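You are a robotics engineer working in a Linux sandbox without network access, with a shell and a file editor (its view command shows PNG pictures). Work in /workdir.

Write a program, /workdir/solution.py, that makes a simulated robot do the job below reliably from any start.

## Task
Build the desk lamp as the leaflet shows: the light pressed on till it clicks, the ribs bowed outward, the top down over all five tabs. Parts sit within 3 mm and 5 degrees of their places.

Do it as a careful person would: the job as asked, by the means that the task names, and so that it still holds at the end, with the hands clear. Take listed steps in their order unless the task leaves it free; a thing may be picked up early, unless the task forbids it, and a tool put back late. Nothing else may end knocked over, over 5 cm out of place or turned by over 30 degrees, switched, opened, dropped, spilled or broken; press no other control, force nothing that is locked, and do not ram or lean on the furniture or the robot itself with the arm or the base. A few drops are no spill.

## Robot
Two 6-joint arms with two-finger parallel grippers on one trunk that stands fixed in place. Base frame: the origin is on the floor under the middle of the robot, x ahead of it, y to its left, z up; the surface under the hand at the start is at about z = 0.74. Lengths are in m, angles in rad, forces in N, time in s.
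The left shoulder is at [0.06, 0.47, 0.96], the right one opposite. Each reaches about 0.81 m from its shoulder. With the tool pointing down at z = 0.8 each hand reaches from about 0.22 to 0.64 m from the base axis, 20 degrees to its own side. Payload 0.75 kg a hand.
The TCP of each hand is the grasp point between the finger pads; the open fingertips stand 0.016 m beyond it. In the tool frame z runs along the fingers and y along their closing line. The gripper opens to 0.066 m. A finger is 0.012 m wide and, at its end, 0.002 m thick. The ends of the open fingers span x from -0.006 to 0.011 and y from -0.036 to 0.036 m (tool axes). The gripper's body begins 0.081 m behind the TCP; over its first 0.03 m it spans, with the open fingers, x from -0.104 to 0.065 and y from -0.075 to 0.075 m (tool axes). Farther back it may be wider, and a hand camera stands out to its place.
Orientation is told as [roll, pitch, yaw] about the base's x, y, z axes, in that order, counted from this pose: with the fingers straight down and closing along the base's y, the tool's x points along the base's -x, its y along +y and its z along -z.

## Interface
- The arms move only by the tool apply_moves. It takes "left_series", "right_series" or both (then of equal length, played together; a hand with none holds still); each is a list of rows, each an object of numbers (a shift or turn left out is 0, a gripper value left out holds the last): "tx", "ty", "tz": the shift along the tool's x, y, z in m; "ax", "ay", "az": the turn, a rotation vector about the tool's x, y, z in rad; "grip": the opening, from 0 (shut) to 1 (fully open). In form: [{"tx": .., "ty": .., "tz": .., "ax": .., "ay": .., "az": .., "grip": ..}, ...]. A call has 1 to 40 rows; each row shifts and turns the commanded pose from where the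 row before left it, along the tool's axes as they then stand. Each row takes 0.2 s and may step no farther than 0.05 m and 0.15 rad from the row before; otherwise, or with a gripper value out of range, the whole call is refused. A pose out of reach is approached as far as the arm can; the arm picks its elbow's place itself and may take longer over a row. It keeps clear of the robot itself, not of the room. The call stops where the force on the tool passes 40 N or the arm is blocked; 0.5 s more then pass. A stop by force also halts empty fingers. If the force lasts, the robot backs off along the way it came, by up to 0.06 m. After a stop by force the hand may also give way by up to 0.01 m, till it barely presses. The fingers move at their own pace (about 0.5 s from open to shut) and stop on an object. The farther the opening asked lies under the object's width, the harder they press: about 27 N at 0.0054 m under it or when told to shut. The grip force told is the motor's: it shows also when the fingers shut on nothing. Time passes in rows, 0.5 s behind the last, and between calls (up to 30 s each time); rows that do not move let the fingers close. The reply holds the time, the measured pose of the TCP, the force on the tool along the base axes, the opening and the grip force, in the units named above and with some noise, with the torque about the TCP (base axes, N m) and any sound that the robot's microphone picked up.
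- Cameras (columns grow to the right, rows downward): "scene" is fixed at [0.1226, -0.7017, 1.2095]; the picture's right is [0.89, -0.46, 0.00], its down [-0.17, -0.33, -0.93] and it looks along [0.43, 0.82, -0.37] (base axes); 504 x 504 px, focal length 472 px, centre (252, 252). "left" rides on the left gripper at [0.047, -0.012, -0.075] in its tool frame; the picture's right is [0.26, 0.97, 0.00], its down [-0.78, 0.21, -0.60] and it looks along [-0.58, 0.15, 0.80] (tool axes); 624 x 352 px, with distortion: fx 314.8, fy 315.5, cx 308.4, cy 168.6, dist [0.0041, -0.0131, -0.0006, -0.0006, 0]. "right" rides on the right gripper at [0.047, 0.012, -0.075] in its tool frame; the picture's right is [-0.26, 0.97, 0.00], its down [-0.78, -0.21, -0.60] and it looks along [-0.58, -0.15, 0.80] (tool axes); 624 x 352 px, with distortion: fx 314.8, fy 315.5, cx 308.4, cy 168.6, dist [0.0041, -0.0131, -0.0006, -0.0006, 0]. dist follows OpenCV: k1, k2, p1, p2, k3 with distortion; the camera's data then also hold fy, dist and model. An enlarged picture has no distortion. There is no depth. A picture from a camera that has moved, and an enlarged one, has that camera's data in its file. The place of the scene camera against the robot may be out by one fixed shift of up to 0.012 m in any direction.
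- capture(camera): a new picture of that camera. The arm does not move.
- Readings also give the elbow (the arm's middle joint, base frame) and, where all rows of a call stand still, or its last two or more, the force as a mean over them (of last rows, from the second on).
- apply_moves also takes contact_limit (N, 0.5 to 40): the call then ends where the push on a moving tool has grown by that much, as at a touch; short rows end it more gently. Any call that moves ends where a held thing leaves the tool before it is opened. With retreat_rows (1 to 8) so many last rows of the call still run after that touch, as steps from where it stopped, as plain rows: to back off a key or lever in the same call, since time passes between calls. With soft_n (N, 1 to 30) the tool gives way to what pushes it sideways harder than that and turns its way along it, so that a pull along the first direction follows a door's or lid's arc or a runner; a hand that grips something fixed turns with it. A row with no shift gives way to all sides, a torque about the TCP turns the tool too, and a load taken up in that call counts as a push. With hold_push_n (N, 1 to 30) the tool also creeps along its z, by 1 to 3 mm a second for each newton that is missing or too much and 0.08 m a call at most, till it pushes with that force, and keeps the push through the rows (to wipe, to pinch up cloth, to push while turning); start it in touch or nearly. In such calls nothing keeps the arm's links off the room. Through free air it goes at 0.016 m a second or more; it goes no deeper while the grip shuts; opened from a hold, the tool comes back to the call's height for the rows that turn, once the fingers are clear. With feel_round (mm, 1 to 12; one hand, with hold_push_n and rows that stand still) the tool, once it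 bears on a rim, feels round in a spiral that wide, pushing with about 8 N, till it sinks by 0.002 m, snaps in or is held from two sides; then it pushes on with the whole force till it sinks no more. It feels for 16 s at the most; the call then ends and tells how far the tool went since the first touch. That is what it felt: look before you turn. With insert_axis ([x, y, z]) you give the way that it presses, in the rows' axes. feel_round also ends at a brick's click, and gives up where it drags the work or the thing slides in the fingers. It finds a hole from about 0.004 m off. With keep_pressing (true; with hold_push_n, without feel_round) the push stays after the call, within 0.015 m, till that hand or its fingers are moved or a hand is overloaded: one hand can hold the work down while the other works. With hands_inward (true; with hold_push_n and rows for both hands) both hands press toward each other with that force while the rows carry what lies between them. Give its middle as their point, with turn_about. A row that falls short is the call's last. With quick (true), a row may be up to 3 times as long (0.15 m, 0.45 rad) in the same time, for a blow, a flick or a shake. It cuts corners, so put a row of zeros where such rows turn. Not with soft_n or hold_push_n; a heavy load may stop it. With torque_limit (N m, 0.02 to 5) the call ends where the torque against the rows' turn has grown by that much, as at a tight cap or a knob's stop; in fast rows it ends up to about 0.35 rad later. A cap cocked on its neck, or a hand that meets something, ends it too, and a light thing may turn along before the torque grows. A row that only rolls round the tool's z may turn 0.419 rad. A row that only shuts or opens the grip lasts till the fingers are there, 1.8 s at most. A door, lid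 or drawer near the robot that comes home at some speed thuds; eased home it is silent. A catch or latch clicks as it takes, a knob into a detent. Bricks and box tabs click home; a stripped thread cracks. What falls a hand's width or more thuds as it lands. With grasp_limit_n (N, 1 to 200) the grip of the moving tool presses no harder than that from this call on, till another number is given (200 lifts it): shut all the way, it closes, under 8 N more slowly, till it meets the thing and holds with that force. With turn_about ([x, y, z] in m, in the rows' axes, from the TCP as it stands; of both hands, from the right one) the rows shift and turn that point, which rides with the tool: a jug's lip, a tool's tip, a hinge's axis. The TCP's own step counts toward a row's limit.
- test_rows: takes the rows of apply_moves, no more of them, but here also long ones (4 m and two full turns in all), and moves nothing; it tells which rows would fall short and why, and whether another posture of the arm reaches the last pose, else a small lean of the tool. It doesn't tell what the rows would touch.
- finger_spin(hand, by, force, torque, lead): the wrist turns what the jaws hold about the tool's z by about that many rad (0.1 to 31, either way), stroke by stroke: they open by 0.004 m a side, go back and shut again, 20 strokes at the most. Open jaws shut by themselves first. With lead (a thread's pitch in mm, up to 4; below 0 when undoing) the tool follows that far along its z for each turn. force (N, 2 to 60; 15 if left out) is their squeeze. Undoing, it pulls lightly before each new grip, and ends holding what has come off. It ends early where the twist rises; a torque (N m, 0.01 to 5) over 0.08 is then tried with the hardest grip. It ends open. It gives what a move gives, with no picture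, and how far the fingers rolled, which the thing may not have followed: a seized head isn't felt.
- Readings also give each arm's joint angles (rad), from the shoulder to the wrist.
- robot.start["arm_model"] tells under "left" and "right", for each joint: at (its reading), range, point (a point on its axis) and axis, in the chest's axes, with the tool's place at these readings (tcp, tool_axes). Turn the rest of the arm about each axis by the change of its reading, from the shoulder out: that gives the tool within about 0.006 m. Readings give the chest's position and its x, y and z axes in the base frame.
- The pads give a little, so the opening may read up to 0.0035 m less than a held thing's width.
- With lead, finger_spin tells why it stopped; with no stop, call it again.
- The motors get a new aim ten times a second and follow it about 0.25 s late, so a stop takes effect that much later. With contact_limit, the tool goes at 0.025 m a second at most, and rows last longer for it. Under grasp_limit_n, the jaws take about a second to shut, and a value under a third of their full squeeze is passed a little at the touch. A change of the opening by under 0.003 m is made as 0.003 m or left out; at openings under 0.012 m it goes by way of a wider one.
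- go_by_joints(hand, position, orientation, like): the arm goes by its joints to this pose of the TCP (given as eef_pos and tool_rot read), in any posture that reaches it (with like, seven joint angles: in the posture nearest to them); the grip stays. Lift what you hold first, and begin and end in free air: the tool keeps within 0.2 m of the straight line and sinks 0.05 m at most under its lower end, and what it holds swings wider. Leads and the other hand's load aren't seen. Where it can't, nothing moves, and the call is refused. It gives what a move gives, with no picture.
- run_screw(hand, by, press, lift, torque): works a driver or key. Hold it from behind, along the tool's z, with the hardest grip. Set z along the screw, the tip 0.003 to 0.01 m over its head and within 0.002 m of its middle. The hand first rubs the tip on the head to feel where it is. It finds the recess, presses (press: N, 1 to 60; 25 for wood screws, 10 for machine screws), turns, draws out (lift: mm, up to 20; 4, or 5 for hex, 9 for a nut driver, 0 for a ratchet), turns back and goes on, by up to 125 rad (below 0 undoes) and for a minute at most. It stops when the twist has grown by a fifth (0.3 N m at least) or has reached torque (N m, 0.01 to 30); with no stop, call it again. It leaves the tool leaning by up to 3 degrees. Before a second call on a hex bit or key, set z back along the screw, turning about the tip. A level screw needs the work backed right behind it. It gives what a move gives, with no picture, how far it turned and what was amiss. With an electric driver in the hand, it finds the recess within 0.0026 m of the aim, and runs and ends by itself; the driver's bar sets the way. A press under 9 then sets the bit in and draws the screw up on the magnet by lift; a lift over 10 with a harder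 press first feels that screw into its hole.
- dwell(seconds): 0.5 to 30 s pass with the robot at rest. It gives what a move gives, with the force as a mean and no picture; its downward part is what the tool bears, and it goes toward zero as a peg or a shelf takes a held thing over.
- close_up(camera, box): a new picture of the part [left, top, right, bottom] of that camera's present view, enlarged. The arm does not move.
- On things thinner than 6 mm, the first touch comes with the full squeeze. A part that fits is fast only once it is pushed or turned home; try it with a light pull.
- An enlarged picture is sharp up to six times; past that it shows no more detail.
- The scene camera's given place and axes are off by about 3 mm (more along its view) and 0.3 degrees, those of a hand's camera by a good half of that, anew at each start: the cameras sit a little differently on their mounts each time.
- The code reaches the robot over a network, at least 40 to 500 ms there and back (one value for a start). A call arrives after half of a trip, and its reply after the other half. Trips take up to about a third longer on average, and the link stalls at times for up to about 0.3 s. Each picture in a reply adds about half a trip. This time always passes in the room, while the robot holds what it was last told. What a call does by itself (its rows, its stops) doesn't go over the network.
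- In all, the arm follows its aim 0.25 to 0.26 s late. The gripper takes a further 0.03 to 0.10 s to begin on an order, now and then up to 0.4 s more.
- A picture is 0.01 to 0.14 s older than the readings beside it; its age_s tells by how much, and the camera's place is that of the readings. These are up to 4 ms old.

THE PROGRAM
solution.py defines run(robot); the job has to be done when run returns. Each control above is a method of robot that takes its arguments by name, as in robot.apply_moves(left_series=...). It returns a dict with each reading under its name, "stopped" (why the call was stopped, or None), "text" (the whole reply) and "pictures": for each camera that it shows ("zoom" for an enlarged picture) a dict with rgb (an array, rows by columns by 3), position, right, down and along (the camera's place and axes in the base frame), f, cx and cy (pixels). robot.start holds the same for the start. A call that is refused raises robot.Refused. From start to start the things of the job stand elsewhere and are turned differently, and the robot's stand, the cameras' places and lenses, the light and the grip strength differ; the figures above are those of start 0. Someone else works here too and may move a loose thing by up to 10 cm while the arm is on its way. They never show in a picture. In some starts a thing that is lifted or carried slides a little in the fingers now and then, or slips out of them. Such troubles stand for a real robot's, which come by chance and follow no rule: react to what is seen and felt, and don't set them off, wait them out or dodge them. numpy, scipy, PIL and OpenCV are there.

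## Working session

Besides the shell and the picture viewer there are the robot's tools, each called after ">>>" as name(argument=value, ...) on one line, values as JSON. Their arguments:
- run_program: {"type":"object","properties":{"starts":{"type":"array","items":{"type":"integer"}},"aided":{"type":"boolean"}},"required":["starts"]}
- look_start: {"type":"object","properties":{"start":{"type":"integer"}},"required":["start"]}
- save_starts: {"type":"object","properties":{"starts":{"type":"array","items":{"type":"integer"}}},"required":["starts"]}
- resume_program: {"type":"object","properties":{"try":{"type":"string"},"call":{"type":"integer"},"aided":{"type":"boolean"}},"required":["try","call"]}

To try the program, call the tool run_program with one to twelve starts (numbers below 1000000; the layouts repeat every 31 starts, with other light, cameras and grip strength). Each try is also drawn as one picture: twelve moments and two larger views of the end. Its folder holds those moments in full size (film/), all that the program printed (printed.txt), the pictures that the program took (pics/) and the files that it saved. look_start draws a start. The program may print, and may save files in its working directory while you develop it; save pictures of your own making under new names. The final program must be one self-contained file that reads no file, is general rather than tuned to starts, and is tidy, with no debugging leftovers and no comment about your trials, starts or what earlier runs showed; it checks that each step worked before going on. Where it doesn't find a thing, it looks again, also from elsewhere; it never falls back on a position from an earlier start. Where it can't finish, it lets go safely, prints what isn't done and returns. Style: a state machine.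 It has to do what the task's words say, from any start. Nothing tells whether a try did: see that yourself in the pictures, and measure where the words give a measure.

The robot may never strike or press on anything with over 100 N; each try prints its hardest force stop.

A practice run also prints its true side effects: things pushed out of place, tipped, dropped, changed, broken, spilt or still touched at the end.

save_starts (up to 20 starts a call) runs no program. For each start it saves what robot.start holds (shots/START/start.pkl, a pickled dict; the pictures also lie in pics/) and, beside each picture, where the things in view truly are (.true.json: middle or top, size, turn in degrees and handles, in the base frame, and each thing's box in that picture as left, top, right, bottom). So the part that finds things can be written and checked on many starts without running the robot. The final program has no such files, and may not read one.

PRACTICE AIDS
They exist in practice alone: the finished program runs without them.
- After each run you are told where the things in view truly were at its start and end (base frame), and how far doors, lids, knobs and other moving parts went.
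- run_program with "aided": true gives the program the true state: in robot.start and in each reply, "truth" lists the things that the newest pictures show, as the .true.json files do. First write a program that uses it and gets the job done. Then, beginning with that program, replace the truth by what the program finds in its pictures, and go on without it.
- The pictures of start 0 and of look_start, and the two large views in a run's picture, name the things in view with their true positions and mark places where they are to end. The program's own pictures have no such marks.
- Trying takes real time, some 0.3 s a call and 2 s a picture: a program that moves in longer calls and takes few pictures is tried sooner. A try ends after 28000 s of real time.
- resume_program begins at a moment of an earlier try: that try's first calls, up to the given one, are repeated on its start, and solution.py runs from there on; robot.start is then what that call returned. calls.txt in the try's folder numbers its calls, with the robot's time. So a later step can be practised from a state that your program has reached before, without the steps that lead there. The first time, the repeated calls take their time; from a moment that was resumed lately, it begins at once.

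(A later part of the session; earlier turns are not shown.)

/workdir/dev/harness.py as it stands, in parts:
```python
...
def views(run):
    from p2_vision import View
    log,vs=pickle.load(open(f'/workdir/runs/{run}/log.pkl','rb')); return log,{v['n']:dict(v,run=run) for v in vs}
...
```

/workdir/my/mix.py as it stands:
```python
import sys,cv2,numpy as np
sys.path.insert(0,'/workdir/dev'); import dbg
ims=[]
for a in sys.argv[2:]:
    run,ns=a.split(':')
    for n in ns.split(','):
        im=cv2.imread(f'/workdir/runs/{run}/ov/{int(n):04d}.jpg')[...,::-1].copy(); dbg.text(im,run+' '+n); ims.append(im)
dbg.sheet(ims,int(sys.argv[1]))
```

View /workdir/runs/041_start7/film.png

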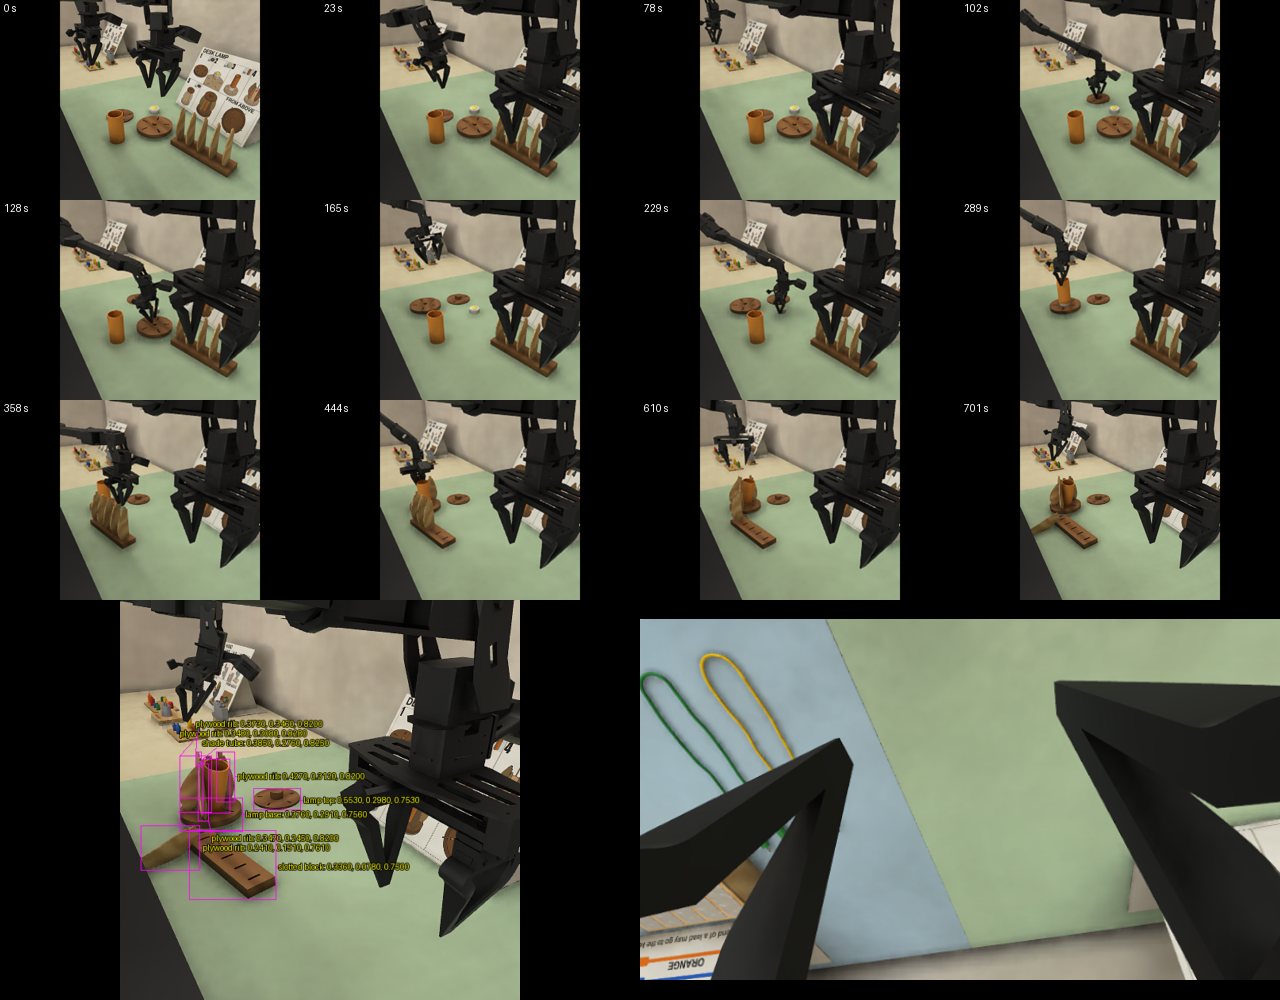

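```bash
cd /workdir/runs; cat 041_start7/notes.txt | cut -c1-300 | grep -v "creep" | sed -n 1,200p | grep -n "" | sed -n 40,130p; ls 041_start7/ov/*.jpg | tail -50 | xargs -n1 basename | tr '\n' ' '; cat /workdir/my/ov.py
```

```text
40:92|156   sight left 1.000 0.869 206 d [1.34 0.51 -0.83] tilt 0.407 rise 2.1
41:96|162   sight left 1.000 0.912 218 d [0.20 0.98 -0.49] tilt 0.585 rise 2.6
42:100|170   sight left 1.000 0.916 217 d [-0.57 -0.49 -0.18] tilt 0.291 rise 0.929
43:104|176   sight left 1.000 0.937 224 d [-0.37 0.15 -0.35] tilt 0.448 rise 1.582
44:104|176 == decide real 245
45:104|176 == take_part real 245
46:104|176   shift light left [505.0 175.0 740.0] (0, 0.3)
47:109|183   measure light 1.000 [0.93 0.93] 70 d [-2.2 2.9 0.5] tilt 0.105
48:114|194    settle left [-1.4 -0.7 -3.4] [0.09 -0.30 0.20] trim [0.00 0.39 -0.24 0.00 0.00 0.00]
49:115|196    settle left [0.98 0.61 1.19] [-0.05 0.20 0.04] trim [0.00 -0.80 -0.20 0.00 0.00 0.00]
50:116|196   measure light 0.958 [0.79 0.76] 60 d [-1.8 0.5 1.3] tilt 0.254
51:117|198   at grasp [-1.8 1.4 -0.8] [-0.14 -0.03 -0.03]
52:118|200   gripped light 47.8 32.5
53:119|200   measure light 0.875 [0.65 0.65] 47 d [1.17 0.77 1.48] tilt 0.402
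54:119|200   in hand light [6.9 -0.1 24.0]
55:119|200   bring at 0.785
56:125|211 == decide real 287
57:125|211 == take_part real 287
58:130|216   measure light 1.000 [0.99 0.99] 75 d [3.3 0.7 0.2] tilt 0.087
59:135|226    settle left [-0.79 -0.09 -1.16] [0.01 -0.25 0.19] trim [0.00 0.30 -0.23 0.00 0.00 0.00]
60:136|226   measure light 0.958 [0.96 1.00] 80 d [-1.2 0.3 1.5] tilt 0.092
61:137|229   at grasp [1.7 0.6 -0.2] [-0.08 0.32 -0.01]
62:138|230   gripped light 47.8 32.7
63:139|230   measure light 0.896 [0.80 0.81] 57 d [0.3 0.5 1.7] tilt 0.162
64:139|230   in hand light [1.6 -0.2 22.3]
65:139|230 == press_light real 310
66:139|230   bring at 0.804
67:142|236   base here 0.947 90 [-0.75 -0.12 -0.32 -1.05 -0.10 -1.25]
68:142|236   held 0.843 59 [0.2 -0.1 -0.2 -1.1 -9.4 -0.0]
69:144|240    settle left [1.6 0.5 1.2] [-0.02 0.17 -0.06] trim [0.0 -0.0 -2.6 0.0 0.0 0.0]
70:145|242    settle left [0.08 0.46 0.69] [-0.04 -0.04 0.07] trim [0.0 -0.6 -3.2 0.0 0.0 0.0]
71:146|244   sink 3.0 [-0.0 -0.1 5.1] [-0.09 -0.13 -0.06] [-3.1 0.6 4.7]
72:147|246   push 8 [-0.0 -0.1 5.1] [-0.5 0.0 7.5]
73:148|247   push 12 [-0.3 0.2 4.5] [-0.8 -0.2 12.3]
74:149|248   push 16 [0.1 -0.1 3.5] [0.1 -0.2 16.2]
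75:150|249   >> None | heard: snap
76:150|249   push 20 [-0.39 0.21 0.17] [2.5 -0.8 13.7]
77:154|255 == decide real 345
78:154|255 == take_part real 345
79:159|261   measure tube 0.734 [0.94 0.96] 138 d [-0.4 1.1 1.8] tilt 0.386
80:163|268    settle left [-3.4 -0.9 -3.0] [0.09 -0.54 0.07] trim [0.0 -2.0 1.8 0.0 0.0 0.0]
81:164|270    settle left [1.4 -0.5 2.5] [0.05 0.38 0.11] trim [0.0 -3.2 -0.4 0.0 0.0 0.0]
82:165|270   measure tube 0.531 [0.97 0.94] 111 d [-1.0 0.9 1.6] tilt 0.213
83:166|273   at grasp [0.60 0.16 -1.06] [0.01 -0.07 0.06]
84:167|274   gripped tube 54.6 9.6
85:168|274   measure tube 0.578 [0.94 0.90] 118 d [1.3 -0.7 1.7] tilt 0.442
86:168|274   in hand tube [1.4 0.5 105.8]
87:168|274 == set_round real 369
88:168|274   bring at 0.906
89:171|281   base here 0.844 65 [-0.2 -0.1 -0.6 -0.3 0.3 1.6]
90:171|281   held 0.869 106 [-0.0 0.0 -0.0 1.1 -7.3 -1.9]
91:173|285    settle left [1.6 1.0 0.5] [-0.01 0.44 0.06] trim [0.0 -3.6 -0.8 0.0 0.0 0.0]
92:174|287    settle left [-0.76 0.92 -1.24] [-0.02 -0.20 -0.10] trim [0.0 -2.6 0.2 0.0 0.0 0.0]
93:175|289   sink 15.0 [-0.8 1.9 13.4] [0.42 0.29 0.14] [0.8 -0.1 -2.5]
94:176|290   sink 11.0 [-0.9 1.5 9.4] [0.14 0.16 0.22] [-0.5 -0.2 -1.8]
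95:177|293   sink -3.5 [0.18 -0.92 0.37] [-0.20 -0.01 0.01] [-2.4 1.3 7.6]
96:185|303   seated tube 0.931 134 [-0.24 -0.58 1.24] 0.478
97:185|303 == decide real 409
98:185|303 == fetch_block real 409
99:190|308   measure block 0.815 [0.71 0.71] 424 d [-4.6 1.4 2.3] tilt 0.618
100:190|308   posture 0.800 False
101:193|315   measure block 0.603 [0.84 0.82] 101 d [0.7 -0.7 2.6] tilt 0.324
102:195|318   measure block 0.632 [0.84 0.87] 109 d [-0.0 -0.3 2.6] tilt 0.340
103:197|320   measure block 0.612 [0.84 0.86] 97 d [-0.3 -0.5 2.8] tilt 0.286
104:202|334   slid block [-1.1 1.6 -2.2] [0.21 -0.07 -0.17] 59.6
105:207|340   measure block 0.641 [0.78 0.77] 78 d [-1.6 0.4 0.2] tilt 0.307
106:207|340 == decide real 461
107:207|340 == take_rib real 461
108:211|347   measure block 0.710 [0.50 0.52] 250 d [-0.78 1.25 1.42] tilt 0.412
109:215|356    settle left [0.5 2.3 3.0] [-0.46 0.26 0.10] trim [0.0 -1.2 -4.8 0.0 0.0 0.0]
110:216|358    settle left [-0.37 -0.53 0.37] [0.19 0.08 0.10] trim [0.0 -1.5 -4.9 0.0 0.0 0.0]
111:217|358   rib 0.650 52 [0.34 0.02 -0.63] [-0.03 0.10 0.31] [3.0 3.0 3.0 3.0 3.0 3.0 3.0]
112:219|363    settle left [-1.2 -2.2 -2.0] [0.33 -0.00 -0.10] trim [0.0 -3.6 0.1 0.0 0.0 0.0]
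113:220|365    settle left [-0.89 -0.53 0.30] [-0.11 0.03 -0.06] trim [0.0 -6.5 5.1 0.0 0.0 0.0]
114:221|365   rib 0.713 62 [-0.25 0.11 -1.23] [0.06 -0.44 -0.25] [3.0 3.0 3.0 3.0 3.0 0.0 3.0]
115:221|365   before [-0.1 -0.5 -0.9 -3.0 -7.1 -5.3]
116:223|369 == set_rib real 496
117:223|369   bring at 0.995
118:226|380   base here 0.917 88 [-0.3 0.3 -0.3 -2.0 -7.8 0.2]
119:226|380   held 0.836 143 [-0.5 0.0 -0.3 -1.3 20.2 -4.7]
120:227|380   held 0.962 102 [-0.5 0.0 -0.7 -0.4 17.0 -2.3]
121:227|380   slot 0.957 90 [0.31 -0.02 0.02 -0.00 0.12 -0.51]
122:229|385    settle left [-0.15 0.80 -1.00] [-0.25 0.31 -0.11] trim [0.0 -4.4 3.7 0.0 0.0 0.0]
123:230|387    settle left [0.37 0.82 -0.79] [-0.03 0.21 0.23] trim [0.0 -4.0 4.7 0.0 0.0 0.0]
124:231|389   sink 10.5 [-0.4 0.2 13.2] [-0.09 -0.23 0.16] [-3.6 1.8 8.2]
125:232|391   sink 6.5 [0.4 0.3 5.0] [-0.04 -0.35 0.06] [1.8 0.3 -2.7]
126:233|392   sink -3.0 [0.7 -0.1 -2.1] [-0.02 -0.35 -0.01] [0.7 0.5 2.6]
127:238|398   stands 0.933 222 [0.3 -0.1 -1.5] [0.19 -0.14 -0.19]
128:238|398 == decide real 541
129:238|398 == take_rib real 541
130:241|404   measure block 0.759 [0.51 0.52] 230 d [1.7 1.1 1.8] tilt 1.390
0193.jpg 0195.jpg 0197.jpg 0207.jpg 0211.jpg 0217.jpg 0221.jpg 0226.jpg 0227.jpg 0238.jpg 0241.jpg 0246.jpg 0250.jpg 0255.jpg 0256.jpg 0267.jpg 0270.jpg 0276.jpg 0280.jpg 0285.jpg 0286.jpg 0294.jpg 0295.jpg 0302.jpg 0303.jpg 0312.jpg 0313.jpg 0322.jpg 0323.jpg 0334.jpg 0337.jpg 0343.jpg 0347.jpg 0352.jpg 0353.jpg 0363.jpg 0366.jpg 0371.jpg 0375.jpg 0380.jpg 0383.jpg 0384.jpg 0395.jpg 0404.jpg 0406.jpg 0409.jpg 0411.jpg 0413.jpg 0415.jpg 0417.jpg import sys,glob,cv2,numpy as np
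sys.path.insert(0,'/workdir/dev'); import dbg
run=sys.argv[1]; cols=int(sys.argv[2]); fs=sorted(glob.glob(f'/workdir/runs/{run}/ov/*.jpg'))
sel=sys.argv[3:]
if len(sel)==1 and sel[0].startswith('-'): fs=fs[int(sel[0]):]
elif sel: fs=[f'/workdir/runs/{run}/ov/{int(x):04d}.jpg' for x in sel]
ims=[]
for f in fs:
    im=cv2.imread(f)[...,::-1].copy(); dbg.text(im,f[-8:-4]); ims.append(im)
dbg.sheet(ims,cols)
```

```bash
cd /workdir; python3 my/ov.py 041_start7 3 276 280 285 286 294 295 312 313 334 371 375 380
```

```text
(no output)
```

View /workdir/my/m1.png

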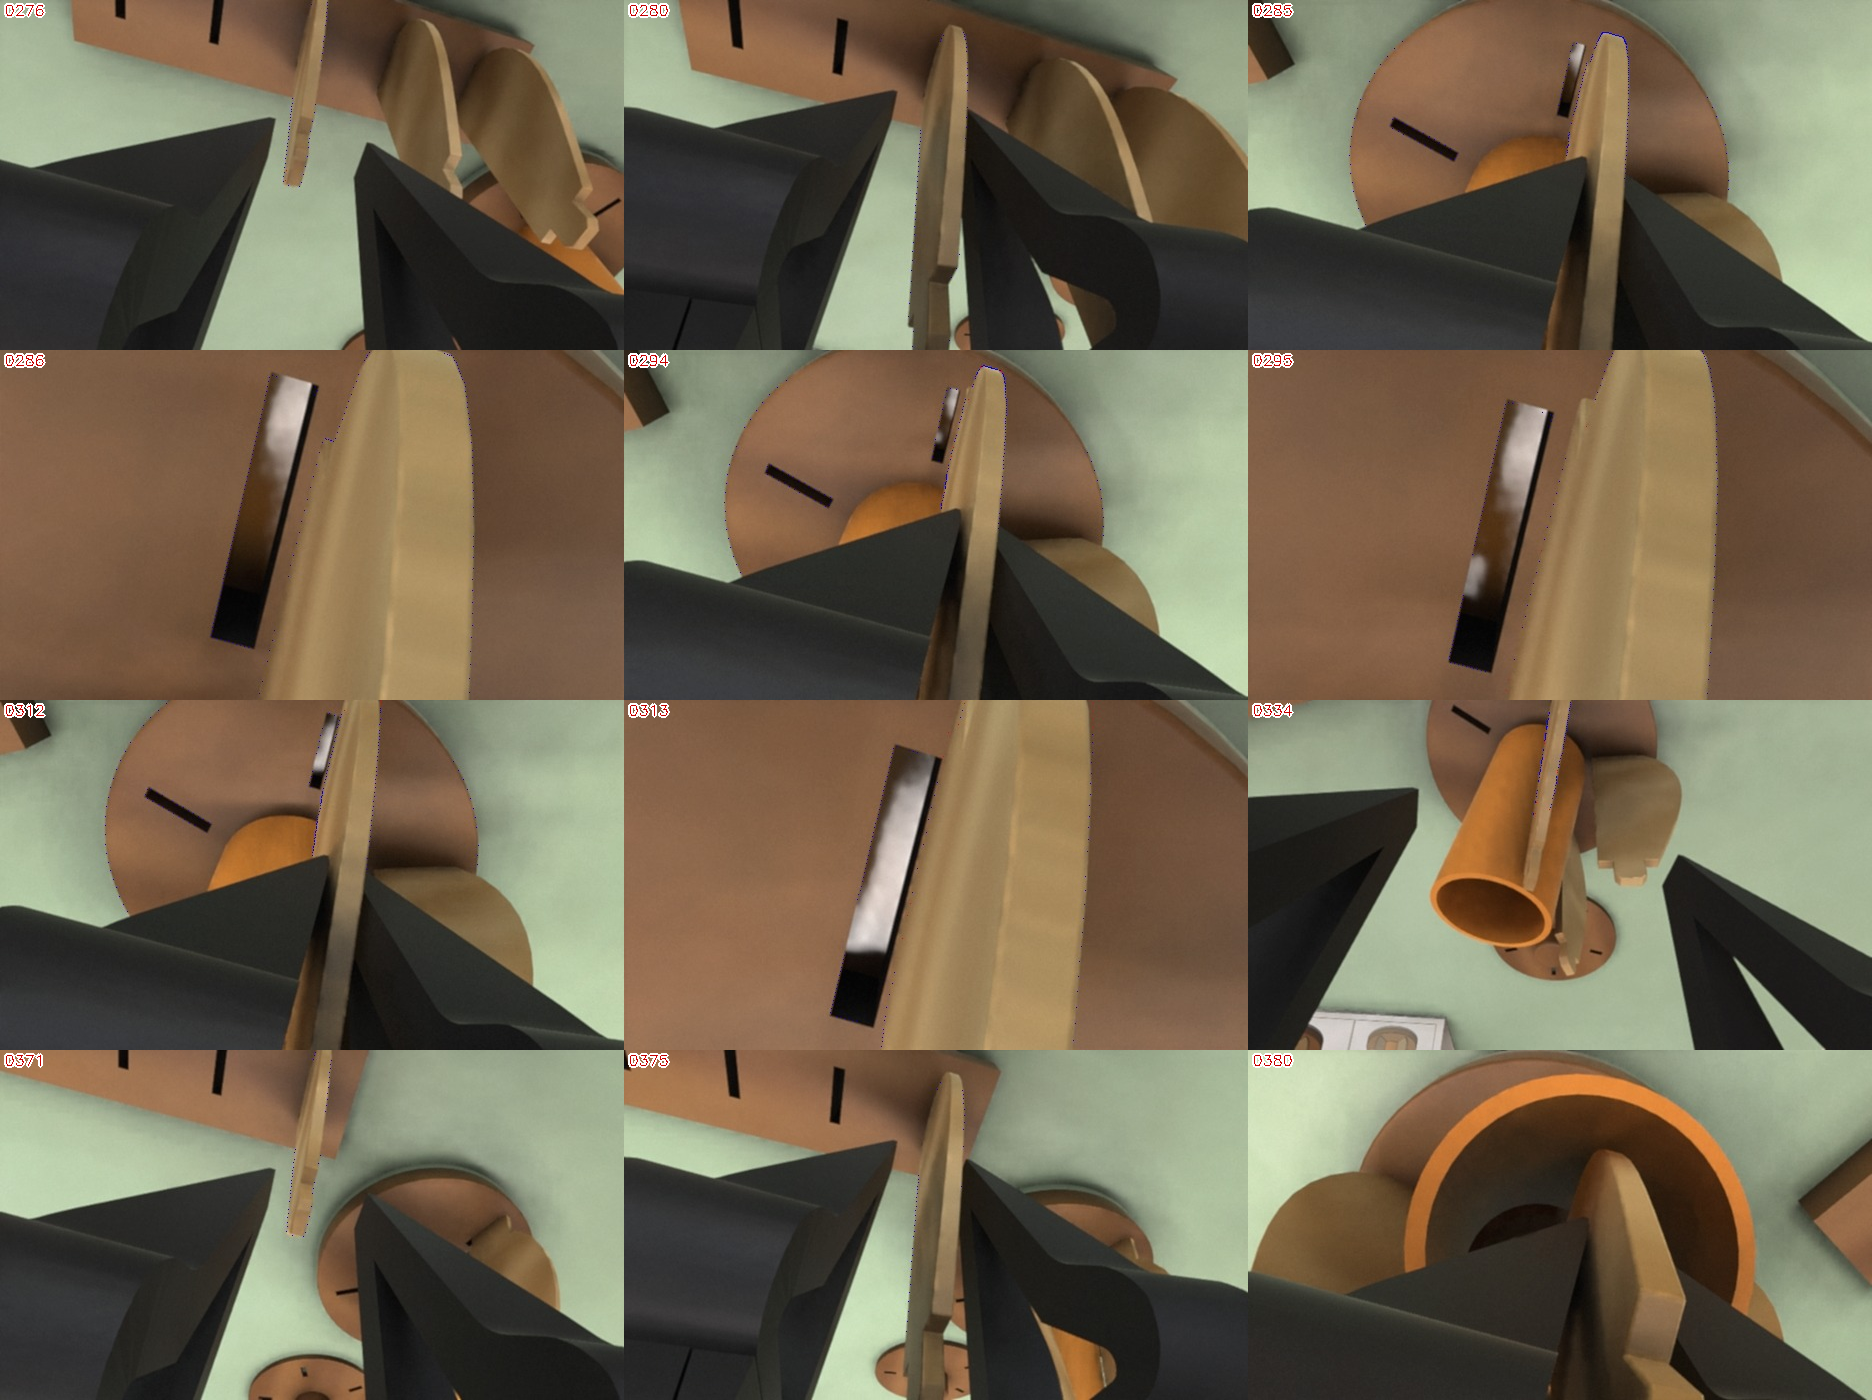

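```bash
cd /workdir/dev; cat > t20.py <<'E'
import sys; sys.path.insert(0,'/workdir/dev')
from p5_job import *
import harness
np.set_printoptions(suppress=True,linewidth=220,precision=3)
log,vs=harness.views(sys.argv[1]); a,b=int(sys.argv[2]),int(sys.argv[3])
for n,name,k,r,tag in log:
    if not a<=n<=b: continue
    if name in('capture','close_up'):
        print(n,name,[(t['name'][:12],np.round(np.array(t['centre'])*1000,1).tolist(),t.get('yaw'),{x:y for x,y in t.items() if x in('tilt','tipped')}) for t in vs[n]['truth'] if any(s in t['name'] for s in sys.argv[4].split(','))])
    else:
        side='left' if 'left_series' in k or k.get('hand')=='left' else 'right'
        print(n,name,side,len(k.get(side+'_series',[])),np.array(r[side+'_eef_pos']),np.array(r[side+'_joint angles']),r[side+'_wrist_force'],r['stopped'])
E
python3 t20.py 041_start7 281 385 rib,base,tube | cut -c1-420; python3 - <<'E'
import sys; sys.path.insert(0,'/workdir/dev')
import harness
log,vs=harness.views('041_start7'); print(vs[286]['truth'])
E
```

```text
281 apply_moves left 1 [0.324 0.077 0.836] [ 0.988  0.562  0.     1.518 -0.024  1.052  1.178] [0.1, 1.3, 0.0] None
282 apply_moves left 10 [0.324 0.078 0.862] [ 0.988  0.518  0.     1.497 -0.026  1.119  1.178] [0.7, -2.1, -0.7] None
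283 apply_moves left 24 [0.315 0.307 0.876] [ 0.581  0.021  0.     2.206 -0.026  0.92   0.304] [-0.7, 0.9, -0.7] None
284 apply_moves left 6 [0.329 0.308 0.865] [ 0.555  0.072  0.     2.187 -0.026  0.881  0.276] [1.7, -0.7, -1.2] None
285 close_up [('lamp base', [376.0, 291.0, 756.0], -104.0, {'tilt': 0}), ('shade tube', [377.0, 291.0, 820.0], -152.0, {'tilt': 0}), ('plywood rib', [302.0, 169.0, 816.0], -167.0, {'tilt': 0}), ('plywood rib', [312.0, 124.0, 816.0], -167.0, {'tilt': 0}), ('plywood rib', [326.0, 309.0, 845.0], 166.0, {'tilt': 0}), ('plywood rib', [372.0, 346.0, 820.0], 94.0, {'tilt': 0}), ('plywood rib', [427.0, 312.0, 820.0], 22.0, {
286 close_up [('lamp base', [376.0, 291.0, 756.0], -104.0, {'tilt': 0}), ('shade tube', [377.0, 291.0, 820.0], -152.0, {'tilt': 0}), ('plywood rib', [302.0, 169.0, 816.0], -167.0, {'tilt': 0}), ('plywood rib', [312.0, 124.0, 816.0], -167.0, {'tilt': 0}), ('plywood rib', [326.0, 309.0, 845.0], 166.0, {'tilt': 0}), ('plywood rib', [372.0, 346.0, 820.0], 94.0, {'tilt': 0}), ('plywood rib', [427.0, 312.0, 820.0], 22.0, {
287 apply_moves left 5 [0.328 0.304 0.863] [ 0.565  0.087  0.     2.175 -0.021  0.888  0.288] [1.3, -0.5, -0.5] None
288 apply_moves left 7 [0.326 0.305 0.862] [ 0.565  0.084  0.     2.182 -0.017  0.888  0.284] [0.1, 0.1, -0.1] None
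289 apply_moves left 7 [0.327 0.303 0.862] [ 0.567  0.086  0.     2.178 -0.017  0.883  0.29 ] [0.6, -0.5, -0.6] None
290 apply_moves left 7 [0.326 0.304 0.855] [ 0.567  0.099  0.     2.194 -0.017  0.85   0.283] [-0.3, 0.7, 3.1] None
291 apply_moves left 5 [0.33  0.302 0.854] [ 0.567  0.103  0.     2.192 -0.023  0.836  0.286] [-0.3, 1.7, 9.2] None
292 apply_moves left 6 [0.328 0.303 0.864] [ 0.567  0.084  0.     2.175 -0.023  0.89   0.291] [-0.1, -0.2, 1.6] None
293 apply_moves left 5 [0.33  0.308 0.869] [ 0.552  0.07   0.     2.169 -0.023  0.906  0.265] [0.6, -1.2, 0.5] None
294 close_up [('lamp base', [376.0, 291.0, 756.0], -104.0, {'tilt': 0}), ('shade tube', [377.0, 291.0, 820.0], -152.0, {'tilt': 0}), ('plywood rib', [302.0, 169.0, 816.0], -167.0, {'tilt': 0}), ('plywood rib', [312.0, 124.0, 816.0], -167.0, {'tilt': 0}), ('plywood rib', [326.0, 309.0, 850.0], 166.0, {'tilt': 6}), ('plywood rib', [372.0, 346.0, 820.0], 94.0, {'tilt': 0}), ('plywood rib', [427.0, 312.0, 820.0], 22.0, {
295 close_up [('lamp base', [376.0, 291.0, 756.0], -104.0, {'tilt': 0}), ('shade tube', [377.0, 291.0, 820.0], -152.0, {'tilt': 0}), ('plywood rib', [302.0, 169.0, 816.0], -167.0, {'tilt': 0}), ('plywood rib', [312.0, 124.0, 816.0], -167.0, {'tilt': 0}), ('plywood rib', [326.0, 309.0, 850.0], 166.0, {'tilt': 6}), ('plywood rib', [372.0, 346.0, 820.0], 94.0, {'tilt': 0}), ('plywood rib', [427.0, 312.0, 820.0], 22.0, {
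296 apply_moves left 5 [0.331 0.303 0.863] [ 0.555  0.091  0.     2.168 -0.007  0.885  0.276] [0.9, -1.3, -0.7] None
297 apply_moves left 7 [0.33  0.304 0.862] [ 0.555  0.091  0.     2.175 -0.01   0.878  0.274] [2.0, -0.7, -0.9] None
298 apply_moves left 7 [0.329 0.304 0.854] [ 0.555  0.106  0.     2.187 -0.009  0.85   0.274] [-1.0, 0.9, 3.2] None
299 apply_moves left 5 [0.332 0.303 0.853] [ 0.555  0.108  0.     2.189 -0.01   0.833  0.274] [-0.6, 1.6, 2.3] None
300 apply_moves left 6 [0.33  0.304 0.865] [ 0.555  0.082  0.     2.173 -0.009  0.881  0.274] [0.6, -0.4, -0.9] None
301 apply_moves left 5 [0.332 0.309 0.87 ] [ 0.541  0.065  0.     2.173 -0.009  0.899  0.253] [0.2, -0.9, 0.6] None
302 close_up [('lamp base', [376.0, 291.0, 756.0], -104.0, {'tilt': 0}), ('shade tube', [378.0, 291.0, 820.0], -152.0, {'tilt': 1}), ('plywood rib', [302.0, 169.0, 816.0], -167.0, {'tilt': 0}), ('plywood rib', [312.0, 124.0, 816.0], -167.0, {'tilt': 0}), ('plywood rib', [327.0, 310.0, 852.0], 166.0, {'tilt': 8}), ('plywood rib', [372.0, 346.0, 820.0], 94.0, {'tilt': 0}), ('plywood rib', [427.0, 312.0, 820.0], 22.0, {
303 close_up [('lamp base', [376.0, 291.0, 756.0], -104.0, {'tilt': 0}), ('shade tube', [377.0, 291.0, 820.0], -152.0, {'tilt': 1}), ('plywood rib', [302.0, 169.0, 816.0], -167.0, {'tilt': 0}), ('plywood rib', [312.0, 124.0, 816.0], -167.0, {'tilt': 0}), ('plywood rib', [327.0, 310.0, 852.0], 166.0, {'tilt': 8}), ('plywood rib', [372.0, 346.0, 820.0], 94.0, {'tilt': 0}), ('plywood rib', [427.0, 312.0, 820.0], 22.0, {
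304 apply_moves left 5 [0.333 0.304 0.863] [ 0.553  0.086  0.     2.173 -0.019  0.871  0.284] [1.0, -0.9, -0.2] None
305 apply_moves left 7 [0.332 0.304 0.865] [ 0.553  0.08   0.     2.175 -0.014  0.871  0.276] [0.7, -1.4, 0.0] None
306 apply_moves left 7 [0.331 0.304 0.864] [ 0.557  0.082  0.     2.176 -0.014  0.871  0.281] [-1.0, 0.7, -0.7] None
307 apply_moves left 7 [0.332 0.303 0.854] [ 0.557  0.108  0.     2.187 -0.014  0.836  0.281] [-1.2, 1.8, -0.1] None
308 apply_moves left 5 [0.334 0.302 0.853] [ 0.557  0.11   0.     2.189 -0.014  0.819  0.281] [0.2, 1.3, 4.4] None
309 apply_moves left 6 [0.339 0.3   0.851] [ 0.557  0.117  0.     2.189 -0.021  0.789  0.281] [-1.4, 1.2, 18.3] None
310 apply_moves left 7 [0.334 0.303 0.865] [ 0.557  0.082  0.     2.169 -0.021  0.871  0.286] [1.1, -0.6, -0.7] None
311 apply_moves left 5 [0.335 0.306 0.871] [ 0.546  0.066  0.     2.168 -0.021  0.888  0.271] [0.0, -0.7, 1.2] None
312 close_up [('lamp base', [376.0, 291.0, 756.0], -104.0, {'tilt': 0}), ('shade tube', [385.0, 288.0, 824.0], -151.0, {'tilt': 10}), ('plywood rib', [302.0, 169.0, 816.0], -167.0, {'tilt': 0}), ('plywood rib', [312.0, 124.0, 816.0], -167.0, {'tilt': 0}), ('plywood rib', [330.0, 307.0, 853.0], 166.0, {'tilt': 14}), ('plywood rib', [372.0, 346.0, 820.0], 94.0, {'tilt': 0}), ('plywood rib', [431.0, 313.0, 820.0], 22.0,
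313 close_up [('lamp base', [376.0, 291.0, 756.0], -104.0, {'tilt': 0}), ('shade tube', [385.0, 288.0, 824.0], -151.0, {'tilt': 10}), ('plywood rib', [302.0, 169.0, 816.0], -167.0, {'tilt': 0}), ('plywood rib', [312.0, 124.0, 816.0], -167.0, {'tilt': 0}), ('plywood rib', [330.0, 307.0, 853.0], 166.0, {'tilt': 14}), ('plywood rib', [372.0, 346.0, 820.0], 94.0, {'tilt': 0}), ('plywood rib', [431.0, 313.0, 820.0], 22.0,
314 apply_moves left 5 [0.332 0.302 0.863] [ 0.564  0.075  0.     2.192 -0.023  0.836  0.251] [0.2, 0.3, -2.2] None
315 apply_moves left 7 [0.334 0.302 0.866] [ 0.562  0.068  0.     2.19  -0.026  0.838  0.257] [-0.3, -0.5, -0.3] None
316 apply_moves left 7 [0.335 0.301 0.864] [ 0.56   0.075  0.     2.187 -0.024  0.833  0.253] [-1.1, 0.6, -0.3] None
317 apply_moves left 7 [0.334 0.302 0.852] [ 0.56   0.103  0.     2.201 -0.026  0.798  0.253] [-0.1, 1.0, -1.9] None
318 apply_moves left 5 [0.337 0.301 0.851] [ 0.56   0.105  0.     2.201 -0.028  0.78   0.253] [-1.1, 0.7, 2.6] None
319 apply_moves left 6 [0.342 0.299 0.849] [ 0.559  0.113  0.     2.203 -0.028  0.747  0.253] [-2.8, 3.2, 16.2] None
320 apply_moves left 7 [0.339 0.3   0.867] [ 0.559  0.075  0.     2.175 -0.028  0.836  0.253] [0.7, -0.6, 0.0] None
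321 apply_moves left 5 [0.341 0.304 0.871] [ 0.546  0.063  0.     2.171 -0.028  0.852  0.243] [1.7, -0.8, -0.4] None
322 close_up [('lamp base', [376.0, 291.0, 756.0], -104.0, {'tilt': 0}), ('shade tube', [384.0, 288.0, 823.0], -151.0, {'tilt': 9}), ('plywood rib', [302.0, 169.0, 816.0], -167.0, {'tilt': 0}), ('plywood rib', [312.0, 124.0, 816.0], -167.0, {'tilt': 0}), ('plywood rib', [336.0, 306.0, 854.0], 165.0, {'tilt': 18}), ('plywood rib', [372.0, 346.0, 820.0], 94.0, {'tilt': 0}), ('plywood rib', [430.0, 313.0, 820.0], 22.0, 
323 close_up [('lamp base', [376.0, 291.0, 756.0], -104.0, {'tilt': 0}), ('shade tube', [384.0, 288.0, 823.0], -151.0, {'tilt': 9}), ('plywood rib', [302.0, 169.0, 816.0], -167.0, {'tilt': 0}), ('plywood rib', [312.0, 124.0, 816.0], -167.0, {'tilt': 0}), ('plywood rib', [336.0, 306.0, 854.0], 165.0, {'tilt': 18}), ('plywood rib', [372.0, 346.0, 820.0], 94.0, {'tilt': 0}), ('plywood rib', [430.0, 313.0, 820.0], 22.0, 
324 apply_moves left 5 [0.346 0.3   0.866] [ 0.541  0.086  0.     2.168 -0.009  0.817  0.223] [0.7, -0.5, 0.0] None
325 apply_moves left 7 [0.345 0.301 0.865] [ 0.539  0.084  0.     2.171 -0.009  0.815  0.229] [-0.7, 0.3, -0.6] None
326 apply_moves left 7 [0.346 0.301 0.866] [ 0.538  0.08   0.     2.171 -0.009  0.815  0.223] [0.4, -0.6, -0.2] None
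327 apply_moves left 7 [0.342 0.303 0.853] [ 0.538  0.108  0.     2.192 -0.005  0.778  0.218] [-1.5, 0.4, -0.3] None
328 apply_moves left 5 [0.342 0.302 0.849] [ 0.538  0.115  0.     2.196 -0.003  0.763  0.218] [-0.5, 0.3, 1.9] None
329 apply_moves left 6 [0.346 0.301 0.848] [ 0.536  0.119  0.     2.201 -0.003  0.737  0.218] [-1.9, 1.6, 11.0] None
330 apply_moves left 2 [0.346 0.301 0.848] [ 0.536  0.119  0.     2.199 -0.003  0.737  0.218] [-0.8, 0.0, 0.8] None
331 apply_moves left 1 [0.346 0.301 0.848] [ 0.536  0.119  0.     2.199 -0.003  0.735  0.218] [0.6, -0.3, -0.1] None
332 apply_moves left 9 [0.341 0.307 0.939] [ 0.532 -0.082  0.     2.087 -0.012  1.047  0.227] [-1.6, -0.2, -0.8] None
333 apply_moves left 1 [0.341 0.307 0.939] [ 0.532 -0.082  0.     2.087 -0.012  1.047  0.227] [-1.7, 1.1, -0.5] None
334 close_up [('lamp base', [376.0, 291.0, 756.0], -104.0, {'tilt': 0}), ('shade tube', [390.0, 284.0, 825.0], -150.0, {'tilt': 16}), ('plywood rib', [302.0, 169.0, 816.0], -167.0, {'tilt': 0}), ('plywood rib', [312.0, 124.0, 816.0], -167.0, {'tilt': 0}), ('plywood rib', [340.0, 303.0, 831.0], 164.0, {'tilt': 18}), ('plywood rib', [373.0, 346.0, 820.0], 94.0, {'tilt': 0}), ('plywood rib', [430.0, 314.0, 820.0], 22.0,
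335 apply_moves left 6 [0.342 0.307 0.986] [ 0.532 -0.138  0.     1.981 -0.012  1.204  0.229] [1.1, -0.4, 0.8] None
336 go_by_joints left 0 [0.282 0.076 1.007] [0.988 0.367 0.    1.253 0.159 1.581 1.171] [-1.1, 2.8, -0.4] None
337 close_up [('lamp base', [376.0, 291.0, 756.0], -104.0, {'tilt': 0}), ('shade tube', [390.0, 284.0, 825.0], -150.0, {'tilt': 16}), ('plywood rib', [302.0, 169.0, 816.0], -167.0, {'tilt': 0}), ('plywood rib', [312.0, 124.0, 816.0], -167.0, {'tilt': 0}), ('plywood rib', [340.0, 303.0, 831.0], 164.0, {'tilt': 18}), ('plywood rib', [373.0, 346.0, 820.0], 94.0, {'tilt': 0}), ('plywood rib', [430.0, 314.0, 820.0], 22.0,
338 go_by_joints left 0 [0.316 0.122 0.982] [ 0.946  0.272  0.     1.47  -0.021  1.408  1.138] [2.0, -3.8, -0.2] None
339 apply_moves left 6 [0.315 0.124 0.943] [ 0.946  0.291  0.     1.578 -0.024  1.272  1.129] [-0.1, -0.2, -0.4] None
340 apply_moves left 5 [0.314 0.124 0.912] [ 0.946  0.321  0.     1.639 -0.023  1.182  1.129] [-0.7, 0.2, -1.3] None
341 apply_moves left 7 [0.316 0.123 0.912] [ 0.946  0.321  0.     1.639 -0.024  1.175  1.129] [0.1, -0.8, -0.1] None
342 apply_moves left 7 [0.316 0.126 0.912] [ 0.942  0.321  0.     1.641 -0.024  1.176  1.129] [-0.2, 0.5, -0.3] None
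343 close_up [('lamp base', [376.0, 291.0, 756.0], -104.0, {'tilt': 0}), ('shade tube', [390.0, 284.0, 825.0], -150.0, {'tilt': 16}), ('plywood rib', [302.0, 169.0, 816.0], -167.0, {'tilt': 0}), ('plywood rib', [312.0, 124.0, 816.0], -167.0, {'tilt': 0}), ('plywood rib', [340.0, 303.0, 831.0], 164.0, {'tilt': 18}), ('plywood rib', [373.0, 346.0, 820.0], 94.0, {'tilt': 0}), ('plywood rib', [430.0, 314.0, 820.0], 22.0,
344 apply_moves left 11 [0.313 0.125 0.828] [ 0.946  0.452  0.     1.744 -0.023  0.946  1.122] [0.1, 0.2, -0.7] None
345 apply_moves left 7 [0.314 0.124 0.829] [ 0.946  0.452  0.     1.742 -0.021  0.946  1.122] [-0.5, 1.2, -0.5] None
346 apply_moves left 7 [0.314 0.123 0.83 ] [ 0.946  0.452  0.     1.738 -0.019  0.946  1.127] [-0.2, 0.9, 0.0] None
347 close_up [('lamp base', [376.0, 291.0, 756.0], -104.0, {'tilt': 0}), ('shade tube', [390.0, 284.0, 825.0], -150.0, {'tilt': 16}), ('plywood rib', [302.0, 169.0, 816.0], -167.0, {'tilt': 0}), ('plywood rib', [312.0, 124.0, 816.0], -167.0, {'tilt': 0}), ('plywood rib', [340.0, 303.0, 831.0], 164.0, {'tilt': 18}), ('plywood rib', [373.0, 346.0, 820.0], 94.0, {'tilt': 0}), ('plywood rib', [430.0, 314.0, 820.0], 22.0,
348 apply_moves left 1 [0.314 0.123 0.83 ] [ 0.946  0.452  0.     1.738 -0.021  0.946  1.126] [0.1, 0.3, -0.6] None
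349 apply_moves left 10 [0.316 0.121 0.861] [ 0.946  0.4    0.     1.703 -0.023  1.026  1.127] [0.5, -0.6, 0.4] None
350 apply_moves left 25 [0.345 0.239 0.872] [ 0.695  0.206  0.     1.967 -0.031  0.972  1.681] [0.6, -1.5, -0.7] None
351 apply_moves left 6 [0.344 0.249 0.86 ] [ 0.679  0.211  0.     2.007 -0.035  0.927  1.656] [0.4, -0.2, -0.6] None
352 close_up [('lamp base', [376.0, 291.0, 756.0], -104.0, {'tilt': 0}), ('shade tube', [390.0, 284.0, 825.0], -150.0, {'tilt': 16}), ('plywood rib', [302.0, 168.0, 816.0], -168.0, {'tilt': 0}), ('plywood rib', [342.0, 248.0, 846.0], -122.0, {'tilt': 1}), ('plywood rib', [340.0, 303.0, 831.0], 164.0, {'tilt': 18}), ('plywood rib', [373.0, 346.0, 820.0], 94.0, {'tilt': 0}), ('plywood rib', [430.0, 314.0, 820.0], 22.0,
353 close_up [('lamp base', [376.0, 291.0, 756.0], -104.0, {'tilt': 0}), ('shade tube', [390.0, 284.0, 825.0], -150.0, {'tilt': 16}), ('plywood rib', [302.0, 168.0, 816.0], -168.0, {'tilt': 0}), ('plywood rib', [342.0, 248.0, 846.0], -122.0, {'tilt': 1}), ('plywood rib', [340.0, 303.0, 831.0], 164.0, {'tilt': 18}), ('plywood rib', [373.0, 346.0, 820.0], 94.0, {'tilt': 0}), ('plywood rib', [430.0, 314.0, 820.0], 22.0,
354 apply_moves left 5 [0.351 0.244 0.857] [ 0.663  0.23   0.     1.991 -0.009  0.906  1.628] [0.6, -1.4, -0.9] None
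355 apply_moves left 7 [0.35  0.246 0.857] [ 0.66   0.23   0.     1.99  -0.007  0.915  1.627] [-0.8, 0.9, -0.1] None
356 apply_moves left 7 [0.35  0.247 0.845] [ 0.66   0.255  0.     2.005 -0.007  0.878  1.627] [0.9, -0.9, -1.6] None
357 apply_moves left 5 [0.349 0.247 0.842] [ 0.66   0.258  0.     2.012 -0.007  0.864  1.627] [-0.7, 0.4, -1.0] None
358 apply_moves left 6 [0.35  0.247 0.834] [ 0.66   0.276  0.     2.019 -0.007  0.836  1.627] [0.1, -1.7, 1.9] None
359 apply_moves left 2 [0.35  0.247 0.834] [ 0.66   0.276  0.     2.019 -0.007  0.836  1.627] [-0.3, -0.5, 0.9] None
360 apply_moves left 1 [0.35  0.247 0.834] [ 0.66   0.276  0.     2.019 -0.009  0.836  1.628] [1.4, -0.8, -1.0] None
361 apply_moves left 10 [0.351 0.246 0.928] [ 0.658  0.105  0.     1.895 -0.007  1.122  1.627] [0.7, -0.3, -0.2] None
362 apply_moves left 1 [0.352 0.247 0.928] [ 0.658  0.105  0.     1.895 -0.009  1.122  1.627] [0.9, 0.2, -0.1] None
363 close_up [('lamp base', [376.0, 291.0, 756.0], -104.0, {'tilt': 0}), ('shade tube', [389.0, 285.0, 825.0], -149.0, {'tilt': 15}), ('plywood rib', [302.0, 168.0, 816.0], -168.0, {'tilt': 0}), ('plywood rib', [348.0, 245.0, 820.0], -122.0, {'tilt': 0}), ('plywood rib', [340.0, 305.0, 831.0], 164.0, {'tilt': 18}), ('plywood rib', [373.0, 346.0, 820.0], 94.0, {'tilt': 0}), ('plywood rib', [429.0, 315.0, 820.0], 22.0,
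364 apply_moves left 6 [0.351 0.248 0.985] [ 0.658  0.038  0.     1.777 -0.012  1.306  1.635] [1.5, 0.5, 0.8] None
365 go_by_joints left 0 [0.277 0.102 1.006] [0.963 0.284 0.    1.381 0.159 1.546 1.15 ] [-1.2, 3.0, -0.8] None
366 close_up [('lamp base', [376.0, 291.0, 756.0], -104.0, {'tilt': 0}), ('shade tube', [389.0, 285.0, 825.0], -149.0, {'tilt': 15}), ('plywood rib', [302.0, 168.0, 816.0], -168.0, {'tilt': 0}), ('plywood rib', [348.0, 245.0, 820.0], -122.0, {'tilt': 0}), ('plywood rib', [340.0, 305.0, 831.0], 164.0, {'tilt': 18}), ('plywood rib', [373.0, 346.0, 820.0], 94.0, {'tilt': 0}), ('plywood rib', [429.0, 315.0, 820.0], 22.0,
367 go_by_joints left 0 [0.305 0.165 0.982] [ 0.902  0.136  0.     1.66  -0.016  1.347  1.089] [1.1, -3.5, 0.0] None
368 apply_moves left 6 [0.304 0.168 0.943] [ 0.902  0.162  0.     1.763 -0.023  1.218  1.086] [0.1, 0.2, -1.7] None
369 apply_moves left 5 [0.304 0.168 0.913] [ 0.901  0.201  0.     1.817 -0.023  1.126  1.087] [-0.6, 0.3, -0.8] None
370 apply_moves left 7 [0.304 0.169 0.913] [ 0.899  0.201  0.     1.815 -0.023  1.131  1.087] [0.0, 0.3, -1.1] None
371 close_up [('lamp base', [376.0, 291.0, 756.0], -104.0, {'tilt': 0}), ('shade tube', [389.0, 285.0, 825.0], -149.0, {'tilt': 15}), ('plywood rib', [302.0, 168.0, 816.0], -168.0, {'tilt': 0}), ('plywood rib', [348.0, 245.0, 820.0], -122.0, {'tilt': 0}), ('plywood rib', [340.0, 305.0, 831.0], 164.0, {'tilt': 18}), ('plywood rib', [373.0, 346.0, 820.0], 94.0, {'tilt': 0}), ('plywood rib', [429.0, 315.0, 820.0], 22.0,
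372 apply_moves left 11 [0.303 0.169 0.834] [ 0.901  0.335  0.     1.923 -0.023  0.881  1.079] [-0.7, 0.8, -0.4] None
373 apply_moves left 7 [0.305 0.167 0.835] [ 0.902  0.335  0.     1.915 -0.023  0.881  1.084] [0.8, -0.1, 0.1] None
374 apply_moves left 7 [0.306 0.165 0.835] [ 0.902  0.339  0.     1.911 -0.024  0.878  1.084] [0.9, -0.5, 0.4] None
375 close_up [('lamp base', [376.0, 291.0, 756.0], -104.0, {'tilt': 0}), ('shade tube', [389.0, 285.0, 825.0], -149.0, {'tilt': 15}), ('plywood rib', [302.0, 168.0, 816.0], -168.0, {'tilt': 0}), ('plywood rib', [348.0, 245.0, 820.0], -122.0, {'tilt': 0}), ('plywood rib', [340.0, 305.0, 831.0], 164.0, {'tilt': 18}), ('plywood rib', [373.0, 346.0, 820.0], 94.0, {'tilt': 0}), ('plywood rib', [429.0, 315.0, 820.0], 22.0,
376 apply_moves left 1 [0.305 0.166 0.835] [ 0.902  0.339  0.     1.911 -0.019  0.883  1.084] [-0.1, 0.3, 0.5] None
377 apply_moves left 10 [0.304 0.167 0.862] [ 0.902  0.286  0.     1.887 -0.023  0.97   1.082] [1.2, -1.1, -0.9] None
378 apply_moves left 34 [0.415 0.243 0.878] [ 0.581  0.349  0.     1.724 -0.028  1.07   2.813] [0.2, 0.5, 3.3] None
379 apply_moves left 6 [0.409 0.246 0.876] [ 0.583  0.321  0.     1.775 -0.03   1.025  2.819] [0.2, 0.7, 9.0] None
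380 close_up [('lamp base', [376.0, 291.0, 756.0], -104.0, {'tilt': 0}), ('shade tube', [397.0, 266.0, 826.0], -152.0, {'tilt': 32}), ('plywood rib', [408.0, 247.0, 859.0], -50.0, {'tilt': 26}), ('plywood rib', [348.0, 245.0, 820.0], -122.0, {'tilt': 0}), ('plywood rib', [351.0, 302.0, 826.0], 164.0, {'tilt': 32}), ('plywood rib', [373.0, 346.0, 820.0], 94.0, {'tilt': 0}), ('plywood rib', [427.0, 312.0, 820.0], 22.0,
381 apply_moves left 34 [0.297 0.166 0.868] [ 0.918  0.265  0.     1.892 -0.021  0.986  1.101] [0.6, -0.1, -1.1] None
382 apply_moves left 6 [0.301 0.172 0.856] [ 0.899  0.284  0.     1.911 -0.019  0.953  1.077] [0.0, 0.6, -0.3] None
383 close_up [('lamp base', [376.0, 291.0, 756.0], -104.0, {'tilt': 0}), ('shade tube', [385.0, 276.0, 825.0], -160.0, {'tilt': 15}), ('plywood rib', [301.0, 173.0, 839.0], -168.0, {'tilt': 26}), ('plywood rib', [347.0, 245.0, 820.0], -121.0, {'tilt': 1}), ('plywood rib', [348.0, 308.0, 828.0], 163.0, {'tilt': 28}), ('plywood rib', [373.0, 346.0, 820.0], 94.0, {'tilt': 0}), ('plywood rib', [427.0, 312.0, 820.0], 22.0
384 close_up [('lamp base', [376.0, 291.0, 756.0], -104.0, {'tilt': 0}), ('shade tube', [385.0, 276.0, 825.0], -160.0, {'tilt': 15}), ('plywood rib', [302.0, 173.0, 840.0], -168.0, {'tilt': 26}), ('plywood rib', [347.0, 245.0, 820.0], -121.0, {'tilt': 1}), ('plywood rib', [348.0, 308.0, 828.0], 163.0, {'tilt': 28}), ('plywood rib', [373.0, 346.0, 820.0], 94.0, {'tilt': 0}), ('plywood rib', [427.0, 312.0, 820.0], 22.0
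385 apply_moves left 5 [0.305 0.165 0.853] [ 0.904  0.307  0.     1.887 -0.023  0.946  1.091] [0.6, -1.2, -0.5] None
[{'name': 'lamp base', 'centre': [0.376, 0.291, 0.756], 'size': [0.144, 0.144, 0.033], 'yaw': -104.0, 'tilt': 0, 'foot_top_z': [0.74, 0.773]}, {'name': 'shade tube', 'centre': [0.377, 0.291, 0.82], 'size': [0.056, 0.056, 0.111], 'yaw': -152.0, 'tilt': 0, 'foot_top_z': [0.764, 0.875]}, {'name': 'plywood rib', 'centre': [0.302, 0.169, 0.816], 'size': [0.046, 0.004, 0.143], 'yaw': -167.0, 'tilt': 0, 'foot_top_z': [0.744, 0.887]}, {'name': 'plywood rib', 'centre': [0.312, 0.124, 0.816], 'size': [0.046, 0.004, 0.143], 'yaw': -167.0, 'tilt': 0, 'foot_top_z': [0.744, 0.887]}, {'name': 'plywood rib', 'centre': [0.326, 0.309, 0.845], 'size': [0.046, 0.004, 0.143], 'yaw': 166.0, 'tilt': 0, 'foot_top_z': [0.774, 0.916]}, {'name': 'plywood rib', 'centre': [0.372, 0.346, 0.82], 'size': [0.046, 0.004, 0.143], 'yaw': 94.0, 'tilt': 0, 'foot_top_z': [0.748, 0.891]}, {'name': 'plywood rib', 'centre': [0.427, 0.312, 0.82], 'size': [0.046, 0.004, 0.143], 'yaw': 22.0, 'tilt': 0, 'foot_top_z': [0.748, 0.891]}, {'name': 'lamp top', 'centre': [0.553, 0.298, 0.753], 'size': [0.12, 0.12, 0.026], 'yaw': 19.0, 'tilt': 0, 'foot_top_z': [0.74, 0.766]}, {'name': 'puck light', 'centre': [0.376, 0.291, 0.778], 'size': [0.049, 0.049, 0.027], 'yaw': -123.0, 'tilt': 0, 'foot_top_z': [0.764, 0.791]}, {'name': 'slotted block', 'centre': [0.328, 0.081, 0.75], 'size': [0.23, 0.06, 0.02], 'yaw': -77.0, 'tilt': 0, 'foot_top_z': [0.74, 0.76]}]
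```

```bash
cd /workdir/runs; for r in 041_start6 041_start16 041_start17 041_start18 041_start28 041_start1 040_start5 040_start8 040_start9 040_start10 040_start11 040_start13; do n=$(grep -B1 " before " $r/notes.txt | grep " rib " | sed -n 2p | cut -d'|' -f1); echo -n "$r:$n "; done > /tmp/l; cat /tmp/l; python3 /workdir/my/mix.py 3 $(cat /tmp/l)
```

```text
041_start6:284 041_start16:289 041_start17:241 041_start18:281 041_start28:223 041_start1:304 040_start5:227 040_start8:279 040_start9:210 040_start10:313 040_start11:204 040_start13:273 
```

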